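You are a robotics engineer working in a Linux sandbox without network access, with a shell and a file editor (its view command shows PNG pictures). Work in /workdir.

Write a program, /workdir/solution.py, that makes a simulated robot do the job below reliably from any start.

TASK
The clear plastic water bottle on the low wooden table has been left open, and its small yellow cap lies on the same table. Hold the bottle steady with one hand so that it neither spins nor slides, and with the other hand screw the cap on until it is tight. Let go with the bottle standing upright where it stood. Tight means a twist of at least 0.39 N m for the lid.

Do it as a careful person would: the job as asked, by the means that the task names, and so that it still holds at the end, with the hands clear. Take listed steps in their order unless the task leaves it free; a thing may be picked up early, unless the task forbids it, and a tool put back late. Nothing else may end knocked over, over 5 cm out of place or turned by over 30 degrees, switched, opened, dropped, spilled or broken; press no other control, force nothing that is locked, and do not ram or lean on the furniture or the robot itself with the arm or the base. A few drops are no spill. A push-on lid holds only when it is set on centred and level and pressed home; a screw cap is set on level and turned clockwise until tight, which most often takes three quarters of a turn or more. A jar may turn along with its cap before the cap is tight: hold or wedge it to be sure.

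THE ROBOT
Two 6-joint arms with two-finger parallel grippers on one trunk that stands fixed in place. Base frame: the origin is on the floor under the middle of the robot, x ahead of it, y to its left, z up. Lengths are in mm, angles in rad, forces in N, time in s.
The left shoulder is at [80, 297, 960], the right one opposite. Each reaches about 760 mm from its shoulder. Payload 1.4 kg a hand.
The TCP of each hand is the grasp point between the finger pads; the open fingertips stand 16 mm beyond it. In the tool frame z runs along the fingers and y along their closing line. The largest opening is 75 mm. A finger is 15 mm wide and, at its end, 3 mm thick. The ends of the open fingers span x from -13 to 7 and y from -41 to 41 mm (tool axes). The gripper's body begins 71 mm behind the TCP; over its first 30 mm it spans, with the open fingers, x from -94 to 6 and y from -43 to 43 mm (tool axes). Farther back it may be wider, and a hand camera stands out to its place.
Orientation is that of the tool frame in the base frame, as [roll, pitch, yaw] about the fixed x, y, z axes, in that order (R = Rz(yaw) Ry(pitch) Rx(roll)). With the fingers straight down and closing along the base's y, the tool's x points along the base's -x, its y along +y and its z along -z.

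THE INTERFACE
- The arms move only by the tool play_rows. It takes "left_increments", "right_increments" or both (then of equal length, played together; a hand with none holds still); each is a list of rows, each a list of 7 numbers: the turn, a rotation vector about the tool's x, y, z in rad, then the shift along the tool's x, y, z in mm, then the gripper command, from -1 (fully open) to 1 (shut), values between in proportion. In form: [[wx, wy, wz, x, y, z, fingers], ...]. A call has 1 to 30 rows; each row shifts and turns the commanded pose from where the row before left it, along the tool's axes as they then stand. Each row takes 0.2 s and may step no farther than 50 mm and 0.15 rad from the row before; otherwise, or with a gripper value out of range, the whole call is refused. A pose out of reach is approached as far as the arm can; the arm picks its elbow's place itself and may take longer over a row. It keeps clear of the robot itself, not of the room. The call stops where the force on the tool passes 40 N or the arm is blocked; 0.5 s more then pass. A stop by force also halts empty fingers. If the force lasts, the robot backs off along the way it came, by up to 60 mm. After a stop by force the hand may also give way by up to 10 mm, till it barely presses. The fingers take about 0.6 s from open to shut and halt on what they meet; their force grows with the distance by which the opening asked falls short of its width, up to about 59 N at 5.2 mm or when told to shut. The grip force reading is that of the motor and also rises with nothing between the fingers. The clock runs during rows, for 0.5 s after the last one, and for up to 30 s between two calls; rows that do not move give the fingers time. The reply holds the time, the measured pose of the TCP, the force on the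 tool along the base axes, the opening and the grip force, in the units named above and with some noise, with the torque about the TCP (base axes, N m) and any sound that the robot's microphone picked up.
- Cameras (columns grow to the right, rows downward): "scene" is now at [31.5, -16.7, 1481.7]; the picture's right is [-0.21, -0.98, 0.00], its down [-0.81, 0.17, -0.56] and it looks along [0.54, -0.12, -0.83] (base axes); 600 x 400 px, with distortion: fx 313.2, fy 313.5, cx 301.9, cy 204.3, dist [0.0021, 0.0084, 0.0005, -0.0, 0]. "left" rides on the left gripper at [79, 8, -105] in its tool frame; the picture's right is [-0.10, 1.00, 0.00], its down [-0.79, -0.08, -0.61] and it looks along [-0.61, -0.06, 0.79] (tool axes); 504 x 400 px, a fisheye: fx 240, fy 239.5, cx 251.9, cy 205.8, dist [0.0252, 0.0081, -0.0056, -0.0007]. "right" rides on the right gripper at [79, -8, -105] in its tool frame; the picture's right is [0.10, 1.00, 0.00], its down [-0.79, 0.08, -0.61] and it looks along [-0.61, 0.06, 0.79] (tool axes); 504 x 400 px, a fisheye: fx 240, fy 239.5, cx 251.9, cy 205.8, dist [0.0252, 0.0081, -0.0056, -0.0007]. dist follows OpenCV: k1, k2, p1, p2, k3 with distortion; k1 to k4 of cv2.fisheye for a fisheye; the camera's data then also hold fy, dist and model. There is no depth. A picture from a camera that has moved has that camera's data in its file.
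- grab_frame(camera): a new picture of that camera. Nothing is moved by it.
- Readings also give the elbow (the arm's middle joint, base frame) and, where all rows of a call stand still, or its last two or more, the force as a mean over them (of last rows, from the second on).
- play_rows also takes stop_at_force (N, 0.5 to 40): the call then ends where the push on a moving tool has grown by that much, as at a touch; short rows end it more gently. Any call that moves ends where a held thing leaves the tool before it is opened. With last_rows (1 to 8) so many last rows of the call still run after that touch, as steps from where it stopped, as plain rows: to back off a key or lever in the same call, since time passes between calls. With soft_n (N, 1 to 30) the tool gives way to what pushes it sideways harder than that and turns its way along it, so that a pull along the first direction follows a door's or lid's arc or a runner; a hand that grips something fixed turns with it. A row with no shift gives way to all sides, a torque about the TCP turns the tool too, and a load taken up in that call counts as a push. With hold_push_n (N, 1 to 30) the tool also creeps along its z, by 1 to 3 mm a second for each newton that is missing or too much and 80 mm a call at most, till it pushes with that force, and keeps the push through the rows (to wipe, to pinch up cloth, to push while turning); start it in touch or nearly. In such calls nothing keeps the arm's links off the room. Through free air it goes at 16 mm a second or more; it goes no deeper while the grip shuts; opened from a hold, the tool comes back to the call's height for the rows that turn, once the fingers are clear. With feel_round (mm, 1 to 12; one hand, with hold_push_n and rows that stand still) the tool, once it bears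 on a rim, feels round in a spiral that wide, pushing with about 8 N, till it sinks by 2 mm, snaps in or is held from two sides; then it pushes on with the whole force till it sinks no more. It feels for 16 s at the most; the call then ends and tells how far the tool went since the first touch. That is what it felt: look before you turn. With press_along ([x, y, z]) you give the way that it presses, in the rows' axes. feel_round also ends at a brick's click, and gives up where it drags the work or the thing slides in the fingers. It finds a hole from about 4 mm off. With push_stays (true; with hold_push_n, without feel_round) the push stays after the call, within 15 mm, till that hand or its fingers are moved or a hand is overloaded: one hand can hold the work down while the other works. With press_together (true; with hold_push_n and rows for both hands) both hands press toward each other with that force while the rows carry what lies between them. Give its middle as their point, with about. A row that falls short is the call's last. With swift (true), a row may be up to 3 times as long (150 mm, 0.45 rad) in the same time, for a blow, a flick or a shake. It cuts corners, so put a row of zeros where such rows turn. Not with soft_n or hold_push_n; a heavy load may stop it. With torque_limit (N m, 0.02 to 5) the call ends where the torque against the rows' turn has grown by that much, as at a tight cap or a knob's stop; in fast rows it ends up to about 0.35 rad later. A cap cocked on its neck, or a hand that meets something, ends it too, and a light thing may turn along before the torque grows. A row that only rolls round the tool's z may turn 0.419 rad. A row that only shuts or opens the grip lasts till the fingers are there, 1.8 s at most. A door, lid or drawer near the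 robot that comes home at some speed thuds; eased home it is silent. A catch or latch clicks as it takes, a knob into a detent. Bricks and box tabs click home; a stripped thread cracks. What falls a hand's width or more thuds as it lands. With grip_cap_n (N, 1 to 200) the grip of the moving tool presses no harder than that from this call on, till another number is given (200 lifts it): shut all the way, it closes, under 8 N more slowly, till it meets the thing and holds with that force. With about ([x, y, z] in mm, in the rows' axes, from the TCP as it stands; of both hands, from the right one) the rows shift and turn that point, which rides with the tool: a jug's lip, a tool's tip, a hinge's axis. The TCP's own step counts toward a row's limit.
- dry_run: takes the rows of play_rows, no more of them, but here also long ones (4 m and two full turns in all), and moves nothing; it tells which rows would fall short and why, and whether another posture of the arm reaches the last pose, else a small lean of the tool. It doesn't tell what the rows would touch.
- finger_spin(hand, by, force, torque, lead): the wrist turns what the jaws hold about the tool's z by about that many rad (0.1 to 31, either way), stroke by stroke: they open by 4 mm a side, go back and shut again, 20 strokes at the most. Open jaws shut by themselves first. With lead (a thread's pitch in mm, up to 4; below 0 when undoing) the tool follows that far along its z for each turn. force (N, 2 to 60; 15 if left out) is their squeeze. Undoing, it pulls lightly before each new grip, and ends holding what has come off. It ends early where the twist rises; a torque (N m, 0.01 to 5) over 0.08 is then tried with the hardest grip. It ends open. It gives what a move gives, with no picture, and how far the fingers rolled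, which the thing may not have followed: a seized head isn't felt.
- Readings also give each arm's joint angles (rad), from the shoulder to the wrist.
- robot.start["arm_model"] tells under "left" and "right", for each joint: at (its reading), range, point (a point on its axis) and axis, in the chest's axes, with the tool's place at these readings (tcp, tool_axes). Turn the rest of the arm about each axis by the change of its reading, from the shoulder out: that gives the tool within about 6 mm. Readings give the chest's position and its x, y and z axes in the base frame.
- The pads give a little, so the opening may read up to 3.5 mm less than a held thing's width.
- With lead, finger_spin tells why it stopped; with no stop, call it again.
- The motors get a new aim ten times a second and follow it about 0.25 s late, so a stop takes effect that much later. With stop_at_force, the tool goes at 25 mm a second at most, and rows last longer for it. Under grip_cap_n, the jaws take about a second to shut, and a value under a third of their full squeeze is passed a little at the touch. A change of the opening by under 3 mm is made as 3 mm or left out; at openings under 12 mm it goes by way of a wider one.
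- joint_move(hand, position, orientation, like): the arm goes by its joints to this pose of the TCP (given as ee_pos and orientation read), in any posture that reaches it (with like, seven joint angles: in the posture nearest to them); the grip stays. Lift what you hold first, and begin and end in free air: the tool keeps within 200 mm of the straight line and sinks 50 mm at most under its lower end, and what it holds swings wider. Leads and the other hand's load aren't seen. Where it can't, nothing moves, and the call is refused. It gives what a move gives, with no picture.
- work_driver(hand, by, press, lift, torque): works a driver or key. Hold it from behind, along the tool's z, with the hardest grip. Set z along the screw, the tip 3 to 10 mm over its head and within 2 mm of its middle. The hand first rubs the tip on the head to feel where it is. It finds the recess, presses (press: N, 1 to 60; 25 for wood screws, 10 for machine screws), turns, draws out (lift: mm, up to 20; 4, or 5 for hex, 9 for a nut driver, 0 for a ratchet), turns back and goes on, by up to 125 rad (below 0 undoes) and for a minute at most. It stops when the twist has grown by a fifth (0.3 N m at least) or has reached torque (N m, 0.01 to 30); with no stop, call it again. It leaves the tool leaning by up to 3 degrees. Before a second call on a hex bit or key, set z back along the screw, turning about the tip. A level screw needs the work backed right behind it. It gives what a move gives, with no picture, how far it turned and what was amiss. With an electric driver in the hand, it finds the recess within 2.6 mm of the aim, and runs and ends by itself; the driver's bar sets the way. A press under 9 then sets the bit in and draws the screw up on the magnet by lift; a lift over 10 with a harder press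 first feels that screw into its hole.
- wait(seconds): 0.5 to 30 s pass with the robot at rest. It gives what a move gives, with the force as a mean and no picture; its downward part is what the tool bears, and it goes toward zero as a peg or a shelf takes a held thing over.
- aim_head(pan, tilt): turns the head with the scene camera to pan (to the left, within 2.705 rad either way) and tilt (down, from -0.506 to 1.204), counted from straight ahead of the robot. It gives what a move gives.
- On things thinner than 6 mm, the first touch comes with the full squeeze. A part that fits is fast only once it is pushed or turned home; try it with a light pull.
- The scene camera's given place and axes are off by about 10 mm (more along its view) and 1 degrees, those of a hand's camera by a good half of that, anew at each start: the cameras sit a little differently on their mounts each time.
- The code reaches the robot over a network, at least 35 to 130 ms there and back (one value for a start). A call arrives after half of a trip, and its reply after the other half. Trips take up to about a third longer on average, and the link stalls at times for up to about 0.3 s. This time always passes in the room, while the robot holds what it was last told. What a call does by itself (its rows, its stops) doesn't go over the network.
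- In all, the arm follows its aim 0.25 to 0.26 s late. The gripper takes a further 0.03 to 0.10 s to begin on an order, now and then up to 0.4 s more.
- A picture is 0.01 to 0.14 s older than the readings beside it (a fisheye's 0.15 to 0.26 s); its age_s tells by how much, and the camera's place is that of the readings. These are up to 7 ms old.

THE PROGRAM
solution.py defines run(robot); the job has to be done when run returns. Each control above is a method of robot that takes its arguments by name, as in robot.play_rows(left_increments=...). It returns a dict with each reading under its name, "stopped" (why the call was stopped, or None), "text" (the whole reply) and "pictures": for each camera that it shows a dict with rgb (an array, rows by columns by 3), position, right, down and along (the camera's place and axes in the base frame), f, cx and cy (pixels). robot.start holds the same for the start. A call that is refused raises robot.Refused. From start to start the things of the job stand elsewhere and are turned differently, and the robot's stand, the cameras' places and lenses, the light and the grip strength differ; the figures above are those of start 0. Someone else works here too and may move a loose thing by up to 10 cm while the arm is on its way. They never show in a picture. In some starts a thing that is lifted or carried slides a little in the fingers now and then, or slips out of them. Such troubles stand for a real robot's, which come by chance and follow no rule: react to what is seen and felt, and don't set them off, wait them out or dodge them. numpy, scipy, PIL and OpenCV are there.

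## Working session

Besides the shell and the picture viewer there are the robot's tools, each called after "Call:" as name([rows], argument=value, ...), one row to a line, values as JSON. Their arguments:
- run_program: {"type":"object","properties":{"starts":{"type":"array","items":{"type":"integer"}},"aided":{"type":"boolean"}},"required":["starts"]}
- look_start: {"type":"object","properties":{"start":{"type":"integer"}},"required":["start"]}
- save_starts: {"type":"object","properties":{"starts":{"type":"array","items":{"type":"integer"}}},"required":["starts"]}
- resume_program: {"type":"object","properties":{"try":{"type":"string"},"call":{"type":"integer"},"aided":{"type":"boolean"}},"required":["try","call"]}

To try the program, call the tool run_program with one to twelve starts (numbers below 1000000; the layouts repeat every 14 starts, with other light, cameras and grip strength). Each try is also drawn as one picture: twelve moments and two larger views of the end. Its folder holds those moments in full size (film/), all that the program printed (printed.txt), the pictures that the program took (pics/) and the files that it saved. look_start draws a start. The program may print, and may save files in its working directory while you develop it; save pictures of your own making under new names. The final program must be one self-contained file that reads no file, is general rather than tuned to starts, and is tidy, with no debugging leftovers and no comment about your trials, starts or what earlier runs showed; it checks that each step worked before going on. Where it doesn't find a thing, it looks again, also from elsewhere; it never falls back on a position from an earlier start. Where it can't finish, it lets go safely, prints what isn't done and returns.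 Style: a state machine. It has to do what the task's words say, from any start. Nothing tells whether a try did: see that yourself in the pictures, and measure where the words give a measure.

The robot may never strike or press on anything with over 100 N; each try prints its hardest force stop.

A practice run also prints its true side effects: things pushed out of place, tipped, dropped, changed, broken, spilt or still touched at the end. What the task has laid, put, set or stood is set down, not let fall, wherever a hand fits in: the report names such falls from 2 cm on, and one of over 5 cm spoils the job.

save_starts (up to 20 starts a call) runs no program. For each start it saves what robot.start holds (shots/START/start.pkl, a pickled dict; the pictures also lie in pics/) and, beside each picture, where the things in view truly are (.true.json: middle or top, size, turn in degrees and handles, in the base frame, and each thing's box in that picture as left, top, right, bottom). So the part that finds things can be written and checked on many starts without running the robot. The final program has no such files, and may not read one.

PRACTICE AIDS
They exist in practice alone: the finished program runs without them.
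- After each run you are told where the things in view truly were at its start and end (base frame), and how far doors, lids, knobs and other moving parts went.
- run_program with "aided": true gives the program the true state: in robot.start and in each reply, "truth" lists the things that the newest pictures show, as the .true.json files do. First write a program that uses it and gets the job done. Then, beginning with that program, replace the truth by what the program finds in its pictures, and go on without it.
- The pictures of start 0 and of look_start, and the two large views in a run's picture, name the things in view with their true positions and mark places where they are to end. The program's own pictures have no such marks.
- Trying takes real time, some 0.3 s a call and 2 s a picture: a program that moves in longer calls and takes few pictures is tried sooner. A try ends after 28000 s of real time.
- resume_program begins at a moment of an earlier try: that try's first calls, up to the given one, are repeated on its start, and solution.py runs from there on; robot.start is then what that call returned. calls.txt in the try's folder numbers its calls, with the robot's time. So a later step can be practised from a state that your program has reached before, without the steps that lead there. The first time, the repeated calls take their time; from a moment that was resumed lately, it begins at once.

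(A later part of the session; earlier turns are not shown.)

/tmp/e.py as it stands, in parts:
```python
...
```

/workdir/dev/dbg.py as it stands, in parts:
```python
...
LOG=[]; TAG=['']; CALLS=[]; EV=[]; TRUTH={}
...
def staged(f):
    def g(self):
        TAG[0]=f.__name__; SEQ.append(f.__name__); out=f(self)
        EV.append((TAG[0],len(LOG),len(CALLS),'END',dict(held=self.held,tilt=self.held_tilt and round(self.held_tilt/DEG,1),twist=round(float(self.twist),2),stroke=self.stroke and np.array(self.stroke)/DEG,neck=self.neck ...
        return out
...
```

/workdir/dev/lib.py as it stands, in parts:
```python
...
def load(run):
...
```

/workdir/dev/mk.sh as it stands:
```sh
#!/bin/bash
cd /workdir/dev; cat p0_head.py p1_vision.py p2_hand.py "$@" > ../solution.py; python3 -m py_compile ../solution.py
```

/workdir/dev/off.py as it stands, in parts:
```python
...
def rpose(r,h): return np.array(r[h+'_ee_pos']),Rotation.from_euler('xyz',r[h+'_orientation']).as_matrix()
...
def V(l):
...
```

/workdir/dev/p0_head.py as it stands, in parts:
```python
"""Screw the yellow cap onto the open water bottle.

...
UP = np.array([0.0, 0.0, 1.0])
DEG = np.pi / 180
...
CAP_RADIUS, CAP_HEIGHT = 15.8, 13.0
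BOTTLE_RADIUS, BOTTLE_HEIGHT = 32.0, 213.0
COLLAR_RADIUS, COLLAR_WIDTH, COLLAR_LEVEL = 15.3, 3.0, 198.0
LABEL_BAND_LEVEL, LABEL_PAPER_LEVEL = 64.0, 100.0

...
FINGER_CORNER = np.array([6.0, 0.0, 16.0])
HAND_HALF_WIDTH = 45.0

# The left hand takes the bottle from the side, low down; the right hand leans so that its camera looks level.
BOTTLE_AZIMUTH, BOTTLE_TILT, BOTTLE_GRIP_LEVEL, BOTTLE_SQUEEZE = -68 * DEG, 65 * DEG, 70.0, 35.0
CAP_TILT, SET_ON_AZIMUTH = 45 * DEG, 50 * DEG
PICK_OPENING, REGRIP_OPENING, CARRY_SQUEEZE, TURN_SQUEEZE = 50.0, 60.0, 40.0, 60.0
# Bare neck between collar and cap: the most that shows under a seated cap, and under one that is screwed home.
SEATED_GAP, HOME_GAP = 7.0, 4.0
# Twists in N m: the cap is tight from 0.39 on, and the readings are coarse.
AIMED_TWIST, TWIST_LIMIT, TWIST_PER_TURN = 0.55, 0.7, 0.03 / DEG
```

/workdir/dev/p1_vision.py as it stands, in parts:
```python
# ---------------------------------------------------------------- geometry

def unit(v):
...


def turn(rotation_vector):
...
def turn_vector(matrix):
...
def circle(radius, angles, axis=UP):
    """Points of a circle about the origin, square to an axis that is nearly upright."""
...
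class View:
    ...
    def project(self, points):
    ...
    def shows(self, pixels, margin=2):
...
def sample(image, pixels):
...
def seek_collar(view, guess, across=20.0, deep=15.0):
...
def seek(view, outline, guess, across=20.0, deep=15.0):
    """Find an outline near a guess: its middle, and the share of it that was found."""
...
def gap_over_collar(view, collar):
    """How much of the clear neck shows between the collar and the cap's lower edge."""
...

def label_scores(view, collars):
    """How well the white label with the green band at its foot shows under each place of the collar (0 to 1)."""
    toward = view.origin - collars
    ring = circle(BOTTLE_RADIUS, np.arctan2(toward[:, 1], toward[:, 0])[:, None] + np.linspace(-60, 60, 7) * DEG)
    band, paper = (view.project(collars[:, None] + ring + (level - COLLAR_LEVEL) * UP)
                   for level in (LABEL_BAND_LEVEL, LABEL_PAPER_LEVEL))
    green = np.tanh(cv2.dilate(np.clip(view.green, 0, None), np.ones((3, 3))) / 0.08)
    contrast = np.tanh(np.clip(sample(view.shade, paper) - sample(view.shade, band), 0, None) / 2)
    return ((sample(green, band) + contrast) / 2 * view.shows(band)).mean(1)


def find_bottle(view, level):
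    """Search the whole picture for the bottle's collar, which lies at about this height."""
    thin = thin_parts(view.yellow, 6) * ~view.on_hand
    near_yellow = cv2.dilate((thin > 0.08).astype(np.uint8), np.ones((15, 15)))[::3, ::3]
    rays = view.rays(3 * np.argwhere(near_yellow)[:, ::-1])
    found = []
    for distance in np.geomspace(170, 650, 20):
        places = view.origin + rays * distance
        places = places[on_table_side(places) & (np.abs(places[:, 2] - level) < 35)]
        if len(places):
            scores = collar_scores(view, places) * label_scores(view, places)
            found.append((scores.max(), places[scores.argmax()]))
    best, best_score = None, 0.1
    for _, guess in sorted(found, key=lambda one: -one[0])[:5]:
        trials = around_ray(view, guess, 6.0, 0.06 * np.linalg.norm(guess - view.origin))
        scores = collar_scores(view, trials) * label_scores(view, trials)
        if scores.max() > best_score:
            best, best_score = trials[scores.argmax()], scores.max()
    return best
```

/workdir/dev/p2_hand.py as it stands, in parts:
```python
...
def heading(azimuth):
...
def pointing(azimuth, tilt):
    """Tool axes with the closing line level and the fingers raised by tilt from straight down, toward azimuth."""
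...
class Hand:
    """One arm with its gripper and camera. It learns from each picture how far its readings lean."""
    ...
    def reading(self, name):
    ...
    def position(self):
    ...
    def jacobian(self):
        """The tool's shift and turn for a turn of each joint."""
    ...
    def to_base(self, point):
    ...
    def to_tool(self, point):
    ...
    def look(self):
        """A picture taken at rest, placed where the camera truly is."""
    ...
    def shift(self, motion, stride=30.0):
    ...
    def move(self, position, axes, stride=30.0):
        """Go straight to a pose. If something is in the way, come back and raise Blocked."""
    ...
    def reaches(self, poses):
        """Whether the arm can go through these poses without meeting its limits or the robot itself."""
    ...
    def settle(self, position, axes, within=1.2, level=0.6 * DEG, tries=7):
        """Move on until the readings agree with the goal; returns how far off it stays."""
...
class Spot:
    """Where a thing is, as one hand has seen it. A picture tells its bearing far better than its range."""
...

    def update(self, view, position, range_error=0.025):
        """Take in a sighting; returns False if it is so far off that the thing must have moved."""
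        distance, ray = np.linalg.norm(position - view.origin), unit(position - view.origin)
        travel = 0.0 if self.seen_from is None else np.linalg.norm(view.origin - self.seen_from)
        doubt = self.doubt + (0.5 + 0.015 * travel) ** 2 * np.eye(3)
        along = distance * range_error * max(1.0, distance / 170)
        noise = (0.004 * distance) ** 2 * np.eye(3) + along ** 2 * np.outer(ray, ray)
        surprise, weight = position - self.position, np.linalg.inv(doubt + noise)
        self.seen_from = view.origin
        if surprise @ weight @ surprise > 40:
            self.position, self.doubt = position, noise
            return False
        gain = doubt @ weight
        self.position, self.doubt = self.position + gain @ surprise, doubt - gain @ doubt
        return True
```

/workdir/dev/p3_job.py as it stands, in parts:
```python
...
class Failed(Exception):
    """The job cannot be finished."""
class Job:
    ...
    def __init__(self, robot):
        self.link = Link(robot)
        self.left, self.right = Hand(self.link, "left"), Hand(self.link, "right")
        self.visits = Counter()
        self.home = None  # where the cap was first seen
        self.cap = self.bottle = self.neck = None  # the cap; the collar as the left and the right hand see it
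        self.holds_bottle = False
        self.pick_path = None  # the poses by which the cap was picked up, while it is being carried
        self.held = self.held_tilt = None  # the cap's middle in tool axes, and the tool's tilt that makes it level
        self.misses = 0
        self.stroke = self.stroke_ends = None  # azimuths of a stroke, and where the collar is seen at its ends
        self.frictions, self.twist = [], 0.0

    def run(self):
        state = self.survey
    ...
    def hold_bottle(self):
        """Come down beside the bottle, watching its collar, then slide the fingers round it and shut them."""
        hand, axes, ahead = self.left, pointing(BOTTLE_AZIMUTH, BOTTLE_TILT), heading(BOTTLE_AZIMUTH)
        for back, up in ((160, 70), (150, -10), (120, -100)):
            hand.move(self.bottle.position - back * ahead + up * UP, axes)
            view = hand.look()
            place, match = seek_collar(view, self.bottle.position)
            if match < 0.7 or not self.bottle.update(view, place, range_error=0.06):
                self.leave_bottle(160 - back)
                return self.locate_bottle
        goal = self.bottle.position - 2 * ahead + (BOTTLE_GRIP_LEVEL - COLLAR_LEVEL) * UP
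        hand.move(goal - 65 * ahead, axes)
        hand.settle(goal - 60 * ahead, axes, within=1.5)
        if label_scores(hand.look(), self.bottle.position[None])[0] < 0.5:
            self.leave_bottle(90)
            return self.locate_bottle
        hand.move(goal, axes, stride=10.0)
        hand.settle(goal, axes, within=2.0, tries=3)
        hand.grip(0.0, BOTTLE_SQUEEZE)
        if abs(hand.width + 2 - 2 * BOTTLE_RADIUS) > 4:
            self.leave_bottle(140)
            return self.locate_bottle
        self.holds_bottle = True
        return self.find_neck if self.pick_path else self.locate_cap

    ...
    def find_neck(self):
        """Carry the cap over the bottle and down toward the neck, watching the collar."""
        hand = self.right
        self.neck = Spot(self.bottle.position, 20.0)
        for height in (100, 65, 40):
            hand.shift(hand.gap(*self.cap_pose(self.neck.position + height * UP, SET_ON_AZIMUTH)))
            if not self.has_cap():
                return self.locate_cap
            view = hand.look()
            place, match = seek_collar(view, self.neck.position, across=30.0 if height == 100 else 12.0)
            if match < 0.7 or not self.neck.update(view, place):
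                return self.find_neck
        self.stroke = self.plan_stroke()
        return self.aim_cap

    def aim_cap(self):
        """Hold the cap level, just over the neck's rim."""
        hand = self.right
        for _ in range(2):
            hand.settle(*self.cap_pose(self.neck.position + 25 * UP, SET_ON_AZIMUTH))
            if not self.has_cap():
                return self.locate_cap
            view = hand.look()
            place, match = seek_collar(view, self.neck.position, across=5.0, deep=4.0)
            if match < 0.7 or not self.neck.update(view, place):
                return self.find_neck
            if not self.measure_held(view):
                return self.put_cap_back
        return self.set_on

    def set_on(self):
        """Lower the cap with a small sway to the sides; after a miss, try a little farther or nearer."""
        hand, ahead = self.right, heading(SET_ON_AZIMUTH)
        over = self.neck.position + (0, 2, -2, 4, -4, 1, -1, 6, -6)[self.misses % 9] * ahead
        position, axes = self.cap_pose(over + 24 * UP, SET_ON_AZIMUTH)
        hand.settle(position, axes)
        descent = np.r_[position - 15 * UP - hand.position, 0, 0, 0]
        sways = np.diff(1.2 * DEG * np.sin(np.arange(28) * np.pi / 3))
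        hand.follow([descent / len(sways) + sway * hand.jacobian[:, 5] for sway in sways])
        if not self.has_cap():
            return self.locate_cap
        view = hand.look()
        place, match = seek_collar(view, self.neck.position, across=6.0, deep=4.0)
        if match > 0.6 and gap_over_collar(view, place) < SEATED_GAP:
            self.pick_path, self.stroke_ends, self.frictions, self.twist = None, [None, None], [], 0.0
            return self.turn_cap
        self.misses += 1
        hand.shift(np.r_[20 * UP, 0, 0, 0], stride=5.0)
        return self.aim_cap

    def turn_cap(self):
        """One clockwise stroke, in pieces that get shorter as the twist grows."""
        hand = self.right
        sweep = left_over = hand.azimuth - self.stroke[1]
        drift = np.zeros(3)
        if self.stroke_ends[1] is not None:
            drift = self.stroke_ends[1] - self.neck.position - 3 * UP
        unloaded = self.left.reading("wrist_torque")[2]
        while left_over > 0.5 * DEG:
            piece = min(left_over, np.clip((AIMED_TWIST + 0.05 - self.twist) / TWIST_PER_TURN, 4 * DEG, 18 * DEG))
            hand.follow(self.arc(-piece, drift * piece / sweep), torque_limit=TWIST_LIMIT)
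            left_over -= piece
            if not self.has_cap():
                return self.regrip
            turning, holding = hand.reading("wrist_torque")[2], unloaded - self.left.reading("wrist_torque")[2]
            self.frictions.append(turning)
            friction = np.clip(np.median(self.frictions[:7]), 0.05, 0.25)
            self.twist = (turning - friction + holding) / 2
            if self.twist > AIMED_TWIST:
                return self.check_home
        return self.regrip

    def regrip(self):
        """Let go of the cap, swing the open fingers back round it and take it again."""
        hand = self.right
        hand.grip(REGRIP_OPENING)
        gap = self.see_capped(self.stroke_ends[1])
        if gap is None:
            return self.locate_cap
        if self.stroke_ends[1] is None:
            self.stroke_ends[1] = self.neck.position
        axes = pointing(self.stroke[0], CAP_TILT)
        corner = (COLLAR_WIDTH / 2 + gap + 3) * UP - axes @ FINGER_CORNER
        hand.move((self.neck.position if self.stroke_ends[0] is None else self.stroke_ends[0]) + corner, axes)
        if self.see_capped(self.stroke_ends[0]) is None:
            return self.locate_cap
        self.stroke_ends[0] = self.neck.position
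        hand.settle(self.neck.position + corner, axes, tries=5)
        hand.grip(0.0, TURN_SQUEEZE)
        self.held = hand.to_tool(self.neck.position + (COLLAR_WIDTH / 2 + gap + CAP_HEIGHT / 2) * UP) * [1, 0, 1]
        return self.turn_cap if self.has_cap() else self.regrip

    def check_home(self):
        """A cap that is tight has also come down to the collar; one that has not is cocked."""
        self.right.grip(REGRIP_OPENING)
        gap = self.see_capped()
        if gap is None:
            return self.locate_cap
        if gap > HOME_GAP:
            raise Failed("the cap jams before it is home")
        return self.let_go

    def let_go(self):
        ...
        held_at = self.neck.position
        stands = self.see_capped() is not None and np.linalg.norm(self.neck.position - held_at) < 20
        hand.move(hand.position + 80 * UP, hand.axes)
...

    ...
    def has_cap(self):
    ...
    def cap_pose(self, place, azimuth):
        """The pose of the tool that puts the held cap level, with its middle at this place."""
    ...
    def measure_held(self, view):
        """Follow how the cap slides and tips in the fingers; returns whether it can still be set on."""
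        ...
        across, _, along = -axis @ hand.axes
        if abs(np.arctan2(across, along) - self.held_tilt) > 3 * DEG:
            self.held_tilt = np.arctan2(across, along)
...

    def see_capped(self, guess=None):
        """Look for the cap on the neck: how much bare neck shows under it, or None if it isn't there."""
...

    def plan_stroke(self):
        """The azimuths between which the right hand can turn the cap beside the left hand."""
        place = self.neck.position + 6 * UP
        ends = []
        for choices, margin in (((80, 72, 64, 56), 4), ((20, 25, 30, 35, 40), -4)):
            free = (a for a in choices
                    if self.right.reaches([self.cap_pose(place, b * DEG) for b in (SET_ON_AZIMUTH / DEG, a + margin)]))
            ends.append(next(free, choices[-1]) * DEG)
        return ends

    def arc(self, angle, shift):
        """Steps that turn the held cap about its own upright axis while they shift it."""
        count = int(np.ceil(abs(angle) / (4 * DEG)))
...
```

```bash
cd /workdir/dev; cat e8.py | head -40; cat > e13.py <<'E'
from lib import *
import sys
np.set_printoptions(precision=2,suppress=True,linewidth=220)
def jac(m,q):
    R=np.eye(3); t=np.zeros(3); P=[];A=[]
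    for at,p,a,x in zip(m['at'],m['point'],m['axis'],q):
        P.append(R@p+t); A.append(R@a); R=R@Rot.from_rotvec(np.multiply(a,x-at)).as_matrix(); t=P[-1]-R@p
    return np.c_[np.cross(A,R@m['tcp']+t-P),A].T
def table(run,h='right'):
    st,C=pickle.load(open(f'/workdir/runs/{run}/calls.pkl','rb')); m=st['arm_model'][h]
    aim=np.array(st[h+'_ee_pos']); A=Rot.from_euler('xyz',st[h+'_orientation']).as_matrix(); q0=np.array(st[h+'_joint angles']); out=[]
    for i,c in enumerate(C):
        r=c[3]; rows=np.array(c[2].get(h+'_increments',np.zeros((0,7))))
        for row in rows: aim=aim+A@row[3:6]; A=A@Rot.from_rotvec(row[:3]).as_matrix()
        R=Rot.from_euler('xyz',r[h+'_orientation']).as_matrix(); q=np.array(r[h+'_joint angles'])
        lag=np.linalg.lstsq(jac(m,q),np.r_[aim-r[h+'_ee_pos'],Rot.from_matrix(A@R.T).as_rotvec()],rcond=None)[0]
        out.append((i,c[0],c[1],len(rows),np.degrees(q-q0)[[0,1,3,4,5,6]],np.degrees(lag)[[0,1,3,4,5,6]])); q0=q
    return out
if __name__=='__main__':
    for o in table(sys.argv[1]):
        if o[1] in sys.argv[2].split(',') and o[3]: print(o[0],o[1][:7],o[3],' '.join(f'{a:6.2f}/{b:5.2f}' for a,b in zip(o[4],o[5])))
E
python3 e13.py 014_start10 take_cap,find_neck,aim_cap,set_on,regrip | head -50
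```

```text
from lib import *
IDX=[0,1,3,4,5,6]
def jac(m,q):
    R=np.eye(3); ax=[]
    for a,x,qq in zip(m['at'],m['axis'],q):
        ax.append(R@x); R=R@Rot.from_rotvec(np.array(x)*(qq-a)).as_matrix()
    p,_,pts=fk(m,q); ax=np.array(ax)
    return np.r_[np.cross(ax,p-pts).T,ax.T][:,IDX]
def lags(run,h):
    st,C=pickle.load(open(f'/workdir/runs/{run}/calls.pkl','rb')); m=st['arm_model'][h]
    p=np.array(st[h+'_ee_pos']); R=Rot.from_euler('xyz',st[h+'_orientation']).as_matrix(); out=[]
    for tag,c,a,r in C:
        rows=a.get(h+'_increments')
        if rows is None: continue
        for q in rows:
            p=p+R@q[3:6]; R=R@Rot.from_rotvec(q[:3]).as_matrix()
        pm=np.array(r[h+'_ee_pos']); Rm=Rot.from_euler('xyz',r[h+'_orientation']).as_matrix(); q=np.array(r[h+'_joint angles'])
        e=np.r_[p-pm,Rot.from_matrix(R@Rm.T).as_rotvec()]
        out.append((tag,q[IDX],np.linalg.solve(jac(m,q),e),e))
    return out
if __name__=='__main__':
    ims=[]; k=0
    for run in ('006_start13','006_start3'):
        o=[x for x in lags(run,'right') if x[0]=='id']; ol=[x for x in lags(run,'left') if x[0]=='id']
        for seg in (o[:64],o[64:],ol):
            q=np.degrees([x[1] for x in seg]); l=np.degrees([x[2] for x in seg])
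            for j in range(6): ims.append(plot(q[:,j]+l[:,j],l[:,j]))
            k+=1
    sheet(ims,6)
39 take_ca 8   4.07/ 0.22 -11.97/-0.44  42.80/ 0.46 -65.32/-0.27   7.79/ 0.34  -0.97/-0.25
40 take_ca 7   0.29/-0.11  34.66/ 0.45 -15.01/-0.21 -20.51/-0.13   0.63/ 0.12   0.29/-0.26
42 take_ca 4  -0.40/-0.44  15.24/ 0.45 -16.33/-0.23   1.20/ 0.53  -0.52/-0.48  -0.40/-0.42
44 take_ca 3  -1.03/-0.26   7.96/ 0.45 -11.97/-0.21   4.76/ 0.57  -0.80/-0.02  -0.17/-0.28
46 take_ca 4   0.23/-0.08   2.64/ 0.59  -2.81/-0.11   0.34/ 0.27   0.00/ 0.19   0.06/-0.10
48 take_ca 4  -0.11/-0.10   0.17/ 0.38  -0.29/ 0.24   0.29/-0.00   0.00/ 0.09   0.00/-0.15
49 take_ca 2   0.17/-0.08  -2.69/-1.09   3.90/ 0.43  -0.92/-0.51   0.80/ 0.08   0.34/ 0.11
50 take_ca 4   0.63/ 0.03  -8.82/-0.91  11.29/ 0.74  -2.86/-1.03   0.17/ 0.08   0.17/ 0.30
51 take_ca 6   0.40/ 0.19 -13.18/-0.94  15.58/-0.15  -2.52/ 0.04   0.23/ 0.22   0.69/ 0.25
52 take_ca 11   0.40/ 0.20 -35.12/-0.74  14.61/-0.05  20.17/ 0.92   0.11/ 0.49   0.23/ 0.24
53 find_ne 7   0.29/ 0.04   6.93/ 1.11 -29.39/-1.61  22.75/ 1.23 -19.94/-0.16 -21.72/-0.30
55 find_ne 3   1.32/-0.02   6.07/ 1.13  -2.69/-1.23  -3.09/-0.16   0.29/-0.29   0.57/ 0.17
57 find_ne 2  -0.17/-0.07   4.53/ 0.90  -0.57/-1.05  -4.24/-0.25  -0.40/-0.40   0.52/ 0.02
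59 aim_cap 4  -0.17/-0.40   2.52/ 0.88  -1.15/-0.82  -1.49/-0.33  -0.11/-0.46  -0.11/-0.38
60 aim_cap 2   0.11/-0.14   0.00/ 0.54   0.00/-0.06  -0.40/-0.26   0.11/-0.10   0.00/-0.02
61 aim_cap 2  -0.11/-0.13   0.00/ 0.51   0.11/ 0.53  -0.52/-0.39  -0.11/-0.11   0.00/-0.05
62 aim_cap 2   0.00/-0.02   0.00/ 0.13   0.40/ 0.21   0.74/ 0.50   0.17/-0.03  -0.40/-0.26
63 aim_cap 2   0.11/ 0.03   0.00/ 0.14  -0.29/-0.41   0.40/ 0.37   0.00/-0.01   0.11/ 0.12
64 aim_cap 2   0.06/ 0.03   0.00/ 0.34   0.00/-0.74   0.00/ 0.67   0.00/ 0.07   0.00/ 0.21
65 aim_cap 2   0.00/-0.02   0.00/ 0.37  -0.40/-0.66   0.57/ 0.47   0.00/ 0.12   0.00/ 0.18
67 aim_cap 2   0.00/ 0.06   0.29/ 0.79   0.29/ 0.20  -1.66/-0.27   0.23/ 0.09   0.11/ 0.24
68 aim_cap 2   0.00/ 0.15   0.00/-0.43   0.40/ 0.34  -0.52/-0.27   0.00/ 0.16   0.00/ 0.30
70 set_on 28   0.34/-0.13   1.78/ 1.55  -0.57/-0.37  -0.97/-1.04   0.52/-0.36   0.57/-0.26
74 regrip 4   0.00/ 0.32   0.00/ 0.54  -0.23/-0.47   0.06/ 0.10   0.17/ 0.33   0.17/ 0.27
76 regrip 12 -11.12/-0.33   3.09/ 0.95 -13.46/-0.71  18.79/ 0.70 -47.50/-0.50 -54.26/-0.50
78 regrip 6  -0.40/-0.31  -0.29/-0.94   4.30/ 0.45  -2.18/-0.25   0.23/ 0.01  -1.15/-0.26
79 regrip 2  -0.06/-0.24  -0.40/-1.15   0.57/ 0.04   0.40/ 0.49   0.00/-0.07   0.00/-0.28
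80 regrip 3   0.06/-0.15  -0.29/-1.11  -0.57/ 0.11  -0.40/-0.37   0.00/ 0.01   0.34/ 0.03
81 regrip 2   0.00/-0.20   0.00/-1.06   0.80/ 0.74  -0.97/-0.25   0.00/-0.05   0.00/-0.09
82 regrip 2   0.11/-0.30   0.00/-0.27   0.17/-0.15   0.97/ 0.40   0.06/-0.01  -0.11/-0.30
83 regrip 4  -0.11/-0.20   0.00/-0.32  -0.11/-0.15  -0.11/ 0.58   0.40/-0.48   0.00/-0.30
88 regrip 4   0.00/-0.02   0.40/ 0.58  -0.63/-0.29  -0.40/-0.56   0.00/ 0.06   0.29/ 0.36
90 regrip 12 -11.92/-0.32   0.63/ 0.79  -7.51/-0.53  13.58/ 0.75 -47.67/-0.47 -55.12/-0.45
92 regrip 4   0.40/-0.02   1.60/ 0.63  -0.86/-0.33   1.83/ 0.42   0.69/ 0.22  -0.92/-0.25
93 regrip 2  -0.17/-0.31   0.00/ 0.38  -0.52/-0.11   0.57/ 0.20   0.23/-0.30  -0.06/-0.31
94 regrip 2   0.06/-0.03  -0.11/-0.54   0.17/ 0.45  -0.29/-0.51   0.00/ 0.02   0.06/ 0.17
95 regrip 4   0.00/-0.01   0.00/-0.48   0.23/ 0.31  -0.23/-0.47  -0.11/ 0.10   0.11/ 0.05
100 regrip 4   0.06/-0.17   0.69/ 0.80  -0.29/-0.44  -0.29/-0.71   0.11/ 0.00   0.00/ 0.62
102 regrip 12 -11.80/-0.26   0.80/ 0.90  -7.96/-0.62  13.41/ 0.73 -47.78/-0.50 -54.43/-0.69
104 regrip 4   0.40/ 0.11   1.03/ 0.85   0.11/-0.01   1.03/ 0.36   0.92/-0.05  -1.20/-0.20
105 regrip 4   0.00/ 0.13   0.00/ 0.83   0.00/ 0.02   0.17/ 0.09  -0.34/ 0.28  -0.06/-0.13
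110 regrip 4  -0.06/-0.06   0.11/ 1.49   0.00/-0.93  -1.20/-0.02   0.00/-0.18   0.11/ 0.64
112 regrip 12 -11.80/-0.40   2.41/ 0.58  -8.94/-0.35  15.01/ 0.44 -48.53/-0.66 -54.89/-0.38
114 regrip 3   0.80/ 0.06   1.38/ 0.47  -1.60/-0.11   1.09/ 0.23   0.92/-0.10  -0.52/-0.12
115 regrip 4   0.00/ 0.05   0.00/ 0.44   0.00/-0.09   0.23/ 0.08  -0.40/ 0.36   0.17/-0.32
```

```bash
cd /workdir/dev; cat > e14.py <<'E'
from off import *
def band(view,collars):
    toward = view.origin - collars
    ring = circle(BOTTLE_RADIUS, np.arctan2(toward[:, 1], toward[:, 0])[:, None] + np.linspace(-70, 70, 11) * DEG)
    px=view.project(collars[:, None] + ring + (LABEL_BAND_LEVEL - COLLAR_LEVEL) * UP)
    green = np.tanh(cv2.dilate(np.clip(view.green, 0, None), np.ones((7, 3))) / 0.08)
    return sample(green,px).mean(1)
h=np.array([np.cos(-68*DEG),np.sin(-68*DEG),0]); s=np.cross(UP,h)
for run,i,B in (('014_start10',6,[470.4,24.6,644.5]),('014_start10',11,[470.5,24.2,644.4]),('014_start3',6,None),('013',6,[453,66.9,644.2])):
    L=load(run); v=V(L[i])
    if B is None:
        EV=pickle.load(open(f'/workdir/runs/{run}/ev.pkl','rb')); B=[e[4][1] for e in EV if e[3]=='update' and e[0]=='hold_bottle'][-1]
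    B=np.array(B); print(run,i)
    for d in (-40,-20,0,20,40):
        P=B+d*h+np.arange(-40,41,10)[:,None]*s
        print(d,label_scores(v,P),band(v,P))
E
python3 e14.py
```

```text
014_start10 6
-40 [0.16 0.13 0.32 0.37 0.23 0.34 0.26 0.24 0.36] [0.05 0.   0.18 0.22 0.18 0.12 0.11 0.1  0.27]
-20 [0.05 0.06 0.21 0.31 0.14 0.23 0.29 0.23 0.33] [0.23 0.27 0.25 0.36 0.18 0.29 0.4  0.43 0.28]
0 [0.36 0.39 0.34 0.39 0.44 0.53 0.55 0.45 0.32] [0.44 0.51 0.6  0.72 1.   0.7  0.56 0.47 0.38]
20 [0.47 0.62 0.69 0.84 0.99 0.84 0.68 0.54 0.42] [0.46 0.56 0.72 0.83 1.   0.82 0.66 0.54 0.45]
40 [0.42 0.41 0.52 0.8  0.94 0.87 0.5  0.35 0.32] [0.54 0.62 0.73 0.98 1.   0.91 0.73 0.63 0.51]
014_start10 11
-40 [0.06 0.24 0.38 0.27 0.2  0.28 0.23 0.27 0.36] [0.02 0.   0.18 0.18 0.18 0.09 0.09 0.13 0.27]
-20 [0.11 0.13 0.23 0.34 0.14 0.28 0.3  0.33 0.3 ] [0.22 0.25 0.25 0.36 0.18 0.31 0.43 0.43 0.32]
0 [0.33 0.37 0.36 0.42 0.59 0.62 0.56 0.45 0.33] [0.42 0.49 0.59 0.71 1.   0.73 0.61 0.52 0.44]
20 [0.49 0.53 0.69 0.85 0.99 0.85 0.7  0.56 0.46] [0.45 0.54 0.68 0.82 1.   0.82 0.71 0.54 0.45]
40 [0.43 0.34 0.46 0.72 0.81 0.84 0.45 0.3  0.33] [0.53 0.62 0.71 0.91 1.   0.97 0.72 0.62 0.51]
014_start3 6
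-40 [0.23 0.27 0.45 0.65 0.65 0.53 0.62 0.39 0.33] [0.27 0.33 0.45 0.55 0.45 0.47 0.55 0.45 0.34]
-20 [0.34 0.33 0.32 0.25 0.53 0.55 0.54 0.31 0.2 ] [0.36 0.27 0.34 0.65 0.8  0.73 0.62 0.33 0.17]
0 [0.36 0.37 0.37 0.37 0.65 0.36 0.2  0.13 0.18] [0.35 0.37 0.33 0.42 0.72 0.46 0.33 0.1  0.18]
20 [0.24 0.25 0.31 0.35 0.28 0.27 0.21 0.26 0.23] [0.15 0.2  0.34 0.46 0.57 0.28 0.17 0.18 0.21]
40 [0.28 0.35 0.35 0.4  0.47 0.37 0.25 0.2  0.15] [0.13 0.13 0.15 0.2  0.26 0.15 0.18 0.15 0.15]
013 6
-40 [0.34 0.36 0.28 0.21 0.44 0.41 0.48 0.23 0.23] [0.34 0.4  0.42 0.45 0.27 0.28 0.26 0.15 0.19]
-20 [0.49 0.54 0.46 0.56 0.44 0.35 0.38 0.22 0.13] [0.42 0.5  0.59 0.68 0.74 0.76 0.57 0.49 0.42]
0 [0.57 0.71 0.82 0.88 0.85 0.58 0.44 0.46 0.35] [0.48 0.57 0.67 0.82 1.   0.77 0.65 0.58 0.47]
20 [0.71 0.84 0.92 0.98 0.93 0.71 0.6  0.56 0.43] [0.58 0.68 0.84 1.   0.95 0.74 0.64 0.58 0.45]
40 [0.84 0.88 0.93 0.97 0.85 0.7  0.59 0.47 0.38] [0.7  0.84 1.   1.   0.87 0.72 0.59 0.51 0.39]
```

```bash
cd /workdir; python3 /tmp/e.py 014_start10 turn_cap,regrip,check_home,let_go | sed 's/water bottle/B/g'| cut -c1-200; cd dev; python3 - <<'E'
from off import *
from e13 import jac
for run in ('014_start10','014_start3','013_start13'):
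    st,C=pickle.load(open(f'/workdir/runs/{run}/calls.pkl','rb')); m=st['arm_model']['right']
    for i,l in enumerate(load(run)):
        if l['hand']=='right' and l['tag'] in('regrip','open','set_on','set'):
            p,Rr=rpose(l['r'],'right'); print(run,i,np.degrees(np.arctan2(Rr[1,2],Rr[0,2])).round(),'lean',np.degrees(turn_vector(l['R']@Rr.T)),'tool',np.degrees(turn_vector(Rr.T@l['R'])))
E
```

```text
turn_cap L22 c74  END:held=[ 3.7  0.  12.4] tilt=45.00 twist=0.02 stroke=[80. 20.] neck=[466.7  34.5 648.5]
regrip L23 c76  look:(right [462.   32.  674.4] B=((467 28 557) -3 1) lid=((466 28 663) 180 1)) seek:([472.7  36.7 647. ] 1) gap_over_collar:5.16
regrip L24 c78  look:(right [476.1  35.7 684.6] B=((467 28 557) -3 0) lid=((466 28 663) -180 0)) seek:([462.9  28.2 648.9] 0.85) gap_over_collar:4.15 settle:3.76
regrip L24 c84  END:held=[-0.  -0.  13.6] tilt=45.00 twist=0.02 stroke=[80. 20.] neck=[462.9  28.2 648.9]
turn_cap L24 c88  END:held=[-0.  -0.  13.6] tilt=45.00 twist=-0.02 stroke=[80. 20.] neck=[462.9  28.2 648.9]
regrip L25 c90  look:(right [460.6  34.4 671.4] B=((468 29 557) -2 1) lid=((469 30 662) 121 1)) seek:([476.2  38.5 647.2] 1) gap_over_collar:5.14
regrip L26 c92  look:(right [469.1  26.5 686.2] B=((468 29 557) -2 0) lid=((468 29 662) 121 0)) seek:([464.8  30.  648.6] 0.83) gap_over_collar:3.66 settle:0.50
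regrip L26 c96  END:held=[ 3.3 -0.  13.4] tilt=45.00 twist=-0.02 stroke=[80. 20.] neck=[464.8  30.  648.6]
turn_cap L26 c100  END:held=[ 3.3 -0.  13.4] tilt=45.00 twist=0.10 stroke=[80. 20.] neck=[464.8  30.  648.6]
regrip L27 c102  look:(right [462.5  32.1 668.3] B=((469 29 557) -2 0) lid=((469 30 661) 61 0)) seek:([475.9  36.9 647.6] 1) gap_over_collar:4.12
regrip L28 c104  look:(right [472.   26.9 684.2] B=((469 29 557) -2 0) lid=((469 29 661) 61 0)) seek:([465.3  30.  648.3] 0.83) gap_over_collar:2.75 settle:0.44
regrip L28 c106  END:held=[ 2.8 -0.  13.4] tilt=45.00 twist=0.10 stroke=[80. 20.] neck=[465.3  30.  648.3]
turn_cap L28 c110  END:held=[ 2.8 -0.  13.4] tilt=45.00 twist=0.04 stroke=[80. 20.] neck=[465.3  30.  648.3]
regrip L29 c112  look:(right [465.4  34.8 673.4] B=((469 30 557) -2 0) lid=((470 30 661) 0 0)) seek:([477.4  37.1 647. ] 0.98) gap_over_collar:3.53
regrip L30 c114  look:(right [469.1  27.5 676.2] B=((469 29 557) -2 0) lid=((469 29 661) 0 0)) seek:([467.4  38.8 645.7] 0.83) gap_over_collar:2.44 settle:1.00
regrip L30 c116  END:held=[ 3.3 -0.  13.3] tilt=45.00 twist=0.04 stroke=[80. 20.] neck=[467.4  38.8 645.7]
turn_cap L30 c119  END:held=[ 3.3 -0.  13.3] tilt=45.00 twist=0.56 stroke=[80. 20.] neck=[467.4  38.8 645.7]
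check_home L31 c121  look:(right [466.5  35.2 671. ] B=((467 30 557) -3 1) lid=((466 31 660) -50 1)) seek:([471.5  40.1 648. ] 1) gap_over_collar:2.94
check_home L31 c121  END:held=[ 3.3 -0.  13.3] tilt=45.00 twist=0.56 stroke=[80. 20.] neck=[471.5  40.1 648. ]
let_go L32 c126  look:(right [469.9  37.9 704.6] B=((468 30 556) 1 0) lid=((468 30 660) -46 0)) seek:([472.   36.8 647.2] 0.88) gap_over_collar:2.67
let_go L32 c127  END:held=[ 3.3 -0.  13.3] tilt=45.00 twist=0.56 stroke=[80. 20.] neck=[472.   36.8 647.2]
014_start10 22 50.0 lean [-1.37 -2.99  3.01] tool [ 0.09 -0.9  -4.36]
014_start10 23 21.0 lean [-2.44 -1.83  3.16] tool [-0.23 -0.85 -4.3 ]
014_start10 24 79.0 lean [ 0.06 -3.41  3.32] tool [-0.08 -0.68 -4.7 ]
014_start10 25 21.0 lean [-2.48 -1.77  3.19] tool [-0.13 -0.77 -4.34]
014_start10 26 79.0 lean [ 0.09 -3.51  3.32] tool [-0.07 -0.75 -4.77]
014_start10 27 20.0 lean [-2.47 -1.8   3.32] tool [-0.23 -0.83 -4.43]
014_start10 28 79.0 lean [-0.04 -3.4   3.18] tool [-0.03 -0.61 -4.62]
014_start10 29 20.0 lean [-2.56 -1.83  3.21] tool [-0.17 -0.86 -4.41]
014_start10 30 80.0 lean [ 0.16 -3.58  3.21] tool [ 0.1  -0.79 -4.74]
014_start3 17 51.0 lean [ 1.5  -3.96  1.3 ] tool [ 0.35 -3.69 -2.42]
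014_start3 20 51.0 lean [ 1.46 -3.95  1.16] tool [ 0.49 -3.66 -2.33]
014_start3 23 51.0 lean [ 1.48 -3.91  1.19] tool [ 0.43 -3.64 -2.34]
014_start3 26 51.0 lean [ 1.4  -3.81  1.31] tool [ 0.31 -3.52 -2.39]
014_start3 29 51.0 lean [ 1.41 -3.73  1.18] tool [ 0.38 -3.48 -2.24]
014_start3 30 20.0 lean [ 1.3  -3.35  1.41] tool [-1.19 -3.55 -0.95]
014_start3 31 72.0 lean [ 1.59 -4.19  1.36] tool [ 1.6  -2.88 -3.33]
014_start3 32 72.0 lean [ 1.24 -3.94  1.47] tool [ 1.46 -2.46 -3.32]
014_start3 33 21.0 lean [ 1.3  -3.26  1.25] tool [-0.98 -3.48 -0.9 ]
014_start3 34 70.0 lean [ 1.56 -4.11  1.34] tool [ 1.56 -2.86 -3.23]
014_start3 35 71.0 lean [ 1.19 -3.9   1.52] tool [ 1.4  -2.43 -3.32]
014_start3 36 21.0 lean [ 1.41 -3.37  1.43] tool [-1.29 -3.56 -1.  ]
014_start3 37 71.0 lean [ 1.28 -4.02  1.36] tool [ 1.47 -2.54 -3.32]
014_start3 38 23.0 lean [ 1.31 -3.4   1.66] tool [-1.39 -3.52 -1.29]
014_start3 39 70.0 lean [ 1.38 -4.07  1.45] tool [ 1.42 -2.69 -3.37]
014_start3 40 22.0 lean [ 1.36 -3.39  1.45] tool [-1.31 -3.54 -1.08]
014_start3 41 72.0 lean [ 1.35 -3.99  1.53] tool [ 1.37 -2.58 -3.41]
013_start13 21 47.0 lean [-3.32 -0.55  0.04] tool [ 1.89  1.95 -1.99]
013_start13 23 24.0 lean [-3.71 -0.59  0.15] tool [ 2.42  0.8  -2.78]
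013_start13 24 82.0 lean [-2.63 -0.83  0.47] tool [ 0.68  2.45 -1.17]
013_start13 26 21.0 lean [-3.76 -0.52  0.09] tool [ 2.44  0.78 -2.8 ]
013_start13 27 82.0 lean [-2.76 -0.72  0.57] tool [ 0.51  2.61 -1.18]
013_start13 29 21.0 lean [-3.4  -0.19  0.32] tool [ 1.95  0.95 -2.64]
013_start13 30 82.0 lean [-2.71 -0.87  0.63] tool [ 0.58  2.53 -1.32]
013_start13 32 18.0 lean [-3.52 -0.51  0.29] tool [ 2.15  0.47 -2.81]
013_start13 33 83.0 lean [-2.61 -0.86  0.63] tool [ 0.57  2.45 -1.28]
013_start13 35 17.0 lean [-3.82 -0.57  0.19] tool [ 2.39  0.55 -2.99]
013_start13 36 82.0 lean [-2.74 -0.93  0.57] tool [ 0.73  2.53 -1.32]
013_start13 38 78.0 lean [-2.74 -0.76  0.29] tool [ 0.77  2.5  -1.17]
```

```bash
cd /workdir/dev; python3 - <<'E'
s=open('p1_vision.py').read()
i=s.index("def label_scores"); j=s.index("def find_bottle")
s=s[:i]+'''def label_scores(view, collars):
    """How well the green band at the label's foot shows under each of these places of the collar (0 to 1)."""
    toward = view.origin - collars
    ring = circle(BOTTLE_RADIUS, np.arctan2(toward[:, 1], toward[:, 0])[:, None] + np.linspace(-70, 70, 11) * DEG)
    pixels = view.project(collars[:, None] + ring + (LABEL_BAND_LEVEL - COLLAR_LEVEL) * UP)
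    green = np.tanh(cv2.dilate(np.clip(view.green, 0, None), np.ones((7, 3))) / 0.08)
    return (sample(green, pixels) * view.shows(pixels)).mean(1)


'''+s[j:]
open('p1_vision.py','w').write(s)
s=open('p0_head.py').read()
s=s.replace("LABEL_BAND_LEVEL, LABEL_PAPER_LEVEL = 64.0, 100.0","LABEL_BAND_LEVEL = 63.0")
s=s.replace("CAP_TILT, SET_ON_AZIMUTH = 45 * DEG, 50 * DEG","CAP_TILT, SET_ON_AZIMUTH = 45 * DEG, 48 * DEG")
s=s.replace("HAND_HALF_WIDTH = 45.0\n","HAND_HALF_WIDTH = 45.0\nRIGHT_SHOULDER = np.array([80.0, -297.0, 960.0])\n")
open('p0_head.py','w').write(s)
s=open('p2_hand.py').read()
s=s.replace("def update(self, view, position, range_error=0.025):","def update(self, view, position, range_error=0.025, roam=0.5):").replace("(0.5 + 0.015 * travel)","(roam + 0.015 * travel)")
open('p2_hand.py','w').write(s)

s=open('p3_job.py').read()
def sub(name,new):
    global s
    i=s.index(f"    def {name}("); j=s.index("\n    def ",i+10) if "\n    def " in s[i+10:] else len(s)
    k=s.find("\n    # ------",i)
    if 0<k<j: j=k
    s=s[:i]+new+s[j:]
s=s.replace('''        if label_scores(hand.look(), self.bottle.position[None])[0] < 0.5:
''','''        asides = np.arange(-40, 41, 4)
        scores = label_scores(hand.look(), self.bottle.position + asides[:, None] * np.cross(UP, ahead))
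        if scores.max() < 0.5 or abs(asides[scores > scores.max() - 0.1].mean()) > 10:
''')
s=s.replace('''        self.stroke = self.stroke_ends = None  # azimuths of a stroke, and where the collar is seen at its ends
''','''        self.stroke = self.stroke_ends = None  # azimuths of a stroke, and the collar as it is seen from them
        self.stroke_goal = None  # where the collar was seen at the first stroke's end
''')
sub("aim_cap",'''    def aim_cap(self):
        """Hold the cap level just over the neck's rim, a little short of it."""
        hand = self.right
        for _ in range(2):
            hand.settle(*self.cap_pose(self.hover(), SET_ON_AZIMUTH), within=1.5, tries=4)
            if not self.has_cap():
                return self.locate_cap
            view = hand.look()
            place, match = seek_collar(view, self.neck.position, across=5.0, deep=4.0)
            if match < 0.7 or not self.neck.update(view, place):
                return self.find_neck
            if not self.measure_held(view):
                return self.put_cap_back
        return self.set_on
''')
sub("set_on",'''    def set_on(self):
        """Lower the cap, swaying it sideways. Pressed on the rim, the soft wrist slides it ahead until it drops in."""
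        hand, aside = self.right, np.cross(UP, heading(SET_ON_AZIMUTH))
        hand.settle(*self.cap_pose(self.hover(), SET_ON_AZIMUTH), within=1.5, tries=3)
        sways = np.diff(1.2 * DEG * np.sin(np.arange(13) * np.pi / 3))
        for _ in range(7):
            off = hand.to_base(self.held) - self.neck.position
            sunk = off[2] < SEATED_LEVEL
            if not sunk and off @ heading(SET_ON_AZIMUTH) > 5:
                break
            descent = np.r_[-3 * UP - np.clip(off @ aside, -1.5, 1.5) * aside, 0, 0, 0]
            hand.follow([descent / len(sways) + sway * hand.jacobian[:, 5] * (not sunk) for sway in sways])
            if sunk or not self.has_cap():
                break
        if not self.has_cap():
            return self.locate_cap
        view = hand.look()
        place, match = seek_collar(view, self.neck.position, across=6.0, deep=4.0)
        self.gap = gap_over_collar(view, place)
        if match > 0.6 and self.gap < SEATED_GAP:
            self.stroke_ends = [Spot(self.neck.position, 3.0), Spot(self.neck.position, 3.0)]
            self.pick_path, self.stroke_goal, self.frictions, self.twist = None, None, [], 0.0
            return self.turn_cap
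        self.misses += 1
        hand.shift(np.r_[20 * UP, 0, 0, 0], stride=5.0)
        return self.aim_cap
''')
s=s.replace('''        drift = np.zeros(3)
        if self.stroke_ends[1] is not None:
            drift = self.stroke_ends[1] - self.neck.position - 3 * UP
''','''        if self.stroke_goal is None:
            drift = (self.neck.position - hand.to_base(self.held)) * [1, 1, 0]
        else:
            drift = self.stroke_goal - self.stroke_ends[0].position - 3 * UP
''')
sub("regrip",'''    def regrip(self):
        """Let go of the cap, swing the open fingers back round it and take it again."""
        hand, (first, last) = self.right, self.stroke_ends
        hand.grip(REGRIP_OPENING)
        if hand.azimuth < np.mean(self.stroke):
            if not self.see_capped(last):
                return self.locate_cap
            if self.stroke_goal is None:
                self.stroke_goal = last.position
        axes = pointing(self.stroke[0], CAP_TILT)
        skirt = (COLLAR_WIDTH / 2 + self.gap) * UP
        grip = skirt + 3 * UP - axes @ FINGER_CORNER
        hand.move(first.position + grip, axes)
        if not self.see_capped(first):
            return self.locate_cap
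        if hand.settle(first.position + grip, axes, within=1.5, level=DEG, tries=5) > 4:
            return self.regrip
        hand.grip(0.0, TURN_SQUEEZE)
        self.held = hand.to_tool(first.position + skirt + CAP_HEIGHT / 2 * UP) * [1, 0, 1]
        return self.turn_cap if self.has_cap() else self.regrip
''')
sub("check_home",'''    def check_home(self):
        """A cap that is tight has also come down to the collar; one that has not is cocked."""
        self.right.grip(REGRIP_OPENING)
        self.neck = Spot(self.neck.position, 5.0)
        if not self.see_capped(self.neck):
            return self.locate_cap
        if self.gap > HOME_GAP:
            raise Failed("the cap jams before it is home")
        return self.let_go
''')
s=s.replace("stands = self.see_capped() is not None and np","stands = self.see_capped(self.neck) and np")
sub("see_capped",'''    def see_capped(self, collar):
        """Look whether the cap sits on the neck, and note the collar's place and the gap over it."""
        for across in (10.0, 25.0):
            view = self.right.look()
            place, match = seek(view, capped_outline, collar.position, across, 0.7 * across)
            if match > 0.55:
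                collar.update(view, place, range_error=0.035, roam=1.5)
                self.gap = min(gap_over_collar(view, place), SEATED_GAP)
                return True
        return False

    def hover(self):
        """Where the cap's middle waits over the rim; after each miss it starts from another distance."""
        short = (3.5, 6.5, 0.5, 9.0, -2.0, 5.0)[self.misses % 6]
        return self.neck.position + 23 * UP - short * heading(SET_ON_AZIMUTH)
''')
sub("plan_stroke",'''    def plan_stroke(self):
        """The azimuths between which the right hand can turn the cap, clear of the left and with reach to spare."""
        place = self.neck.position + 6 * UP
        farther = place + 16 * unit((place - RIGHT_SHOULDER) * [1, 1, 0])

        def free(azimuth):
            return self.right.reaches([self.cap_pose(at, azimuth * DEG) for at in (place, farther)])

        first = next((a for a in (80, 72, 66, 60) if free(a + 2)), 55)
        last = next((a for a in (20, 25, 30) if free(a - 3)), 35)
        return first * DEG, last * DEG
''')
s=s.replace("- self.held_tilt) > 3 * DEG","- self.held_tilt) > 6 * DEG")
s=s.replace("        self.frictions, self.twist = [], 0.0\n\n    def run","        self.frictions, self.twist, self.gap = [], 0.0, np.inf\n\n    def run")
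open('p3_job.py','w').write(s)
s=open('p0_head.py').read()
s=s.replace("SEATED_GAP, HOME_GAP = 7.0, 4.0\n","SEATED_GAP, HOME_GAP = 7.0, 4.0\nSEATED_LEVEL = 15.5  # the cap's middle over the collar's, once it has dropped off the rim\n")
open('p0_head.py','w').write(s)
s=open('dbg.py').read()
s=s.replace("SEQ=[]\n","""SEQ=[]; JOB=[None]
_follow=Hand.follow
def follow(self,steps,**o):
    out=_follow(self,steps,**o); j=JOB[0]
    if TAG[0]=='set_on': EV.append((TAG[0],len(LOG),len(CALLS),'off',(self.to_base(j.held)-j.neck.position)@turn(SET_ON_AZIMUTH*UP)))
    if TAG[0]=='turn_cap': EV.append((TAG[0],len(LOG),len(CALLS),'tq',(round(self.azimuth/DEG),self.reading('wrist_torque')[2],j.left.reading('wrist_torque')[2])))
    return out
Hand.follow=follow
""").replace("TAG[0]=f.__name__;","JOB[0]=self; TAG[0]=f.__name__;")
open('dbg.py','w').write(s)
E
./mk.sh p3_job.py dbg.py
```

```text
(no output)
```

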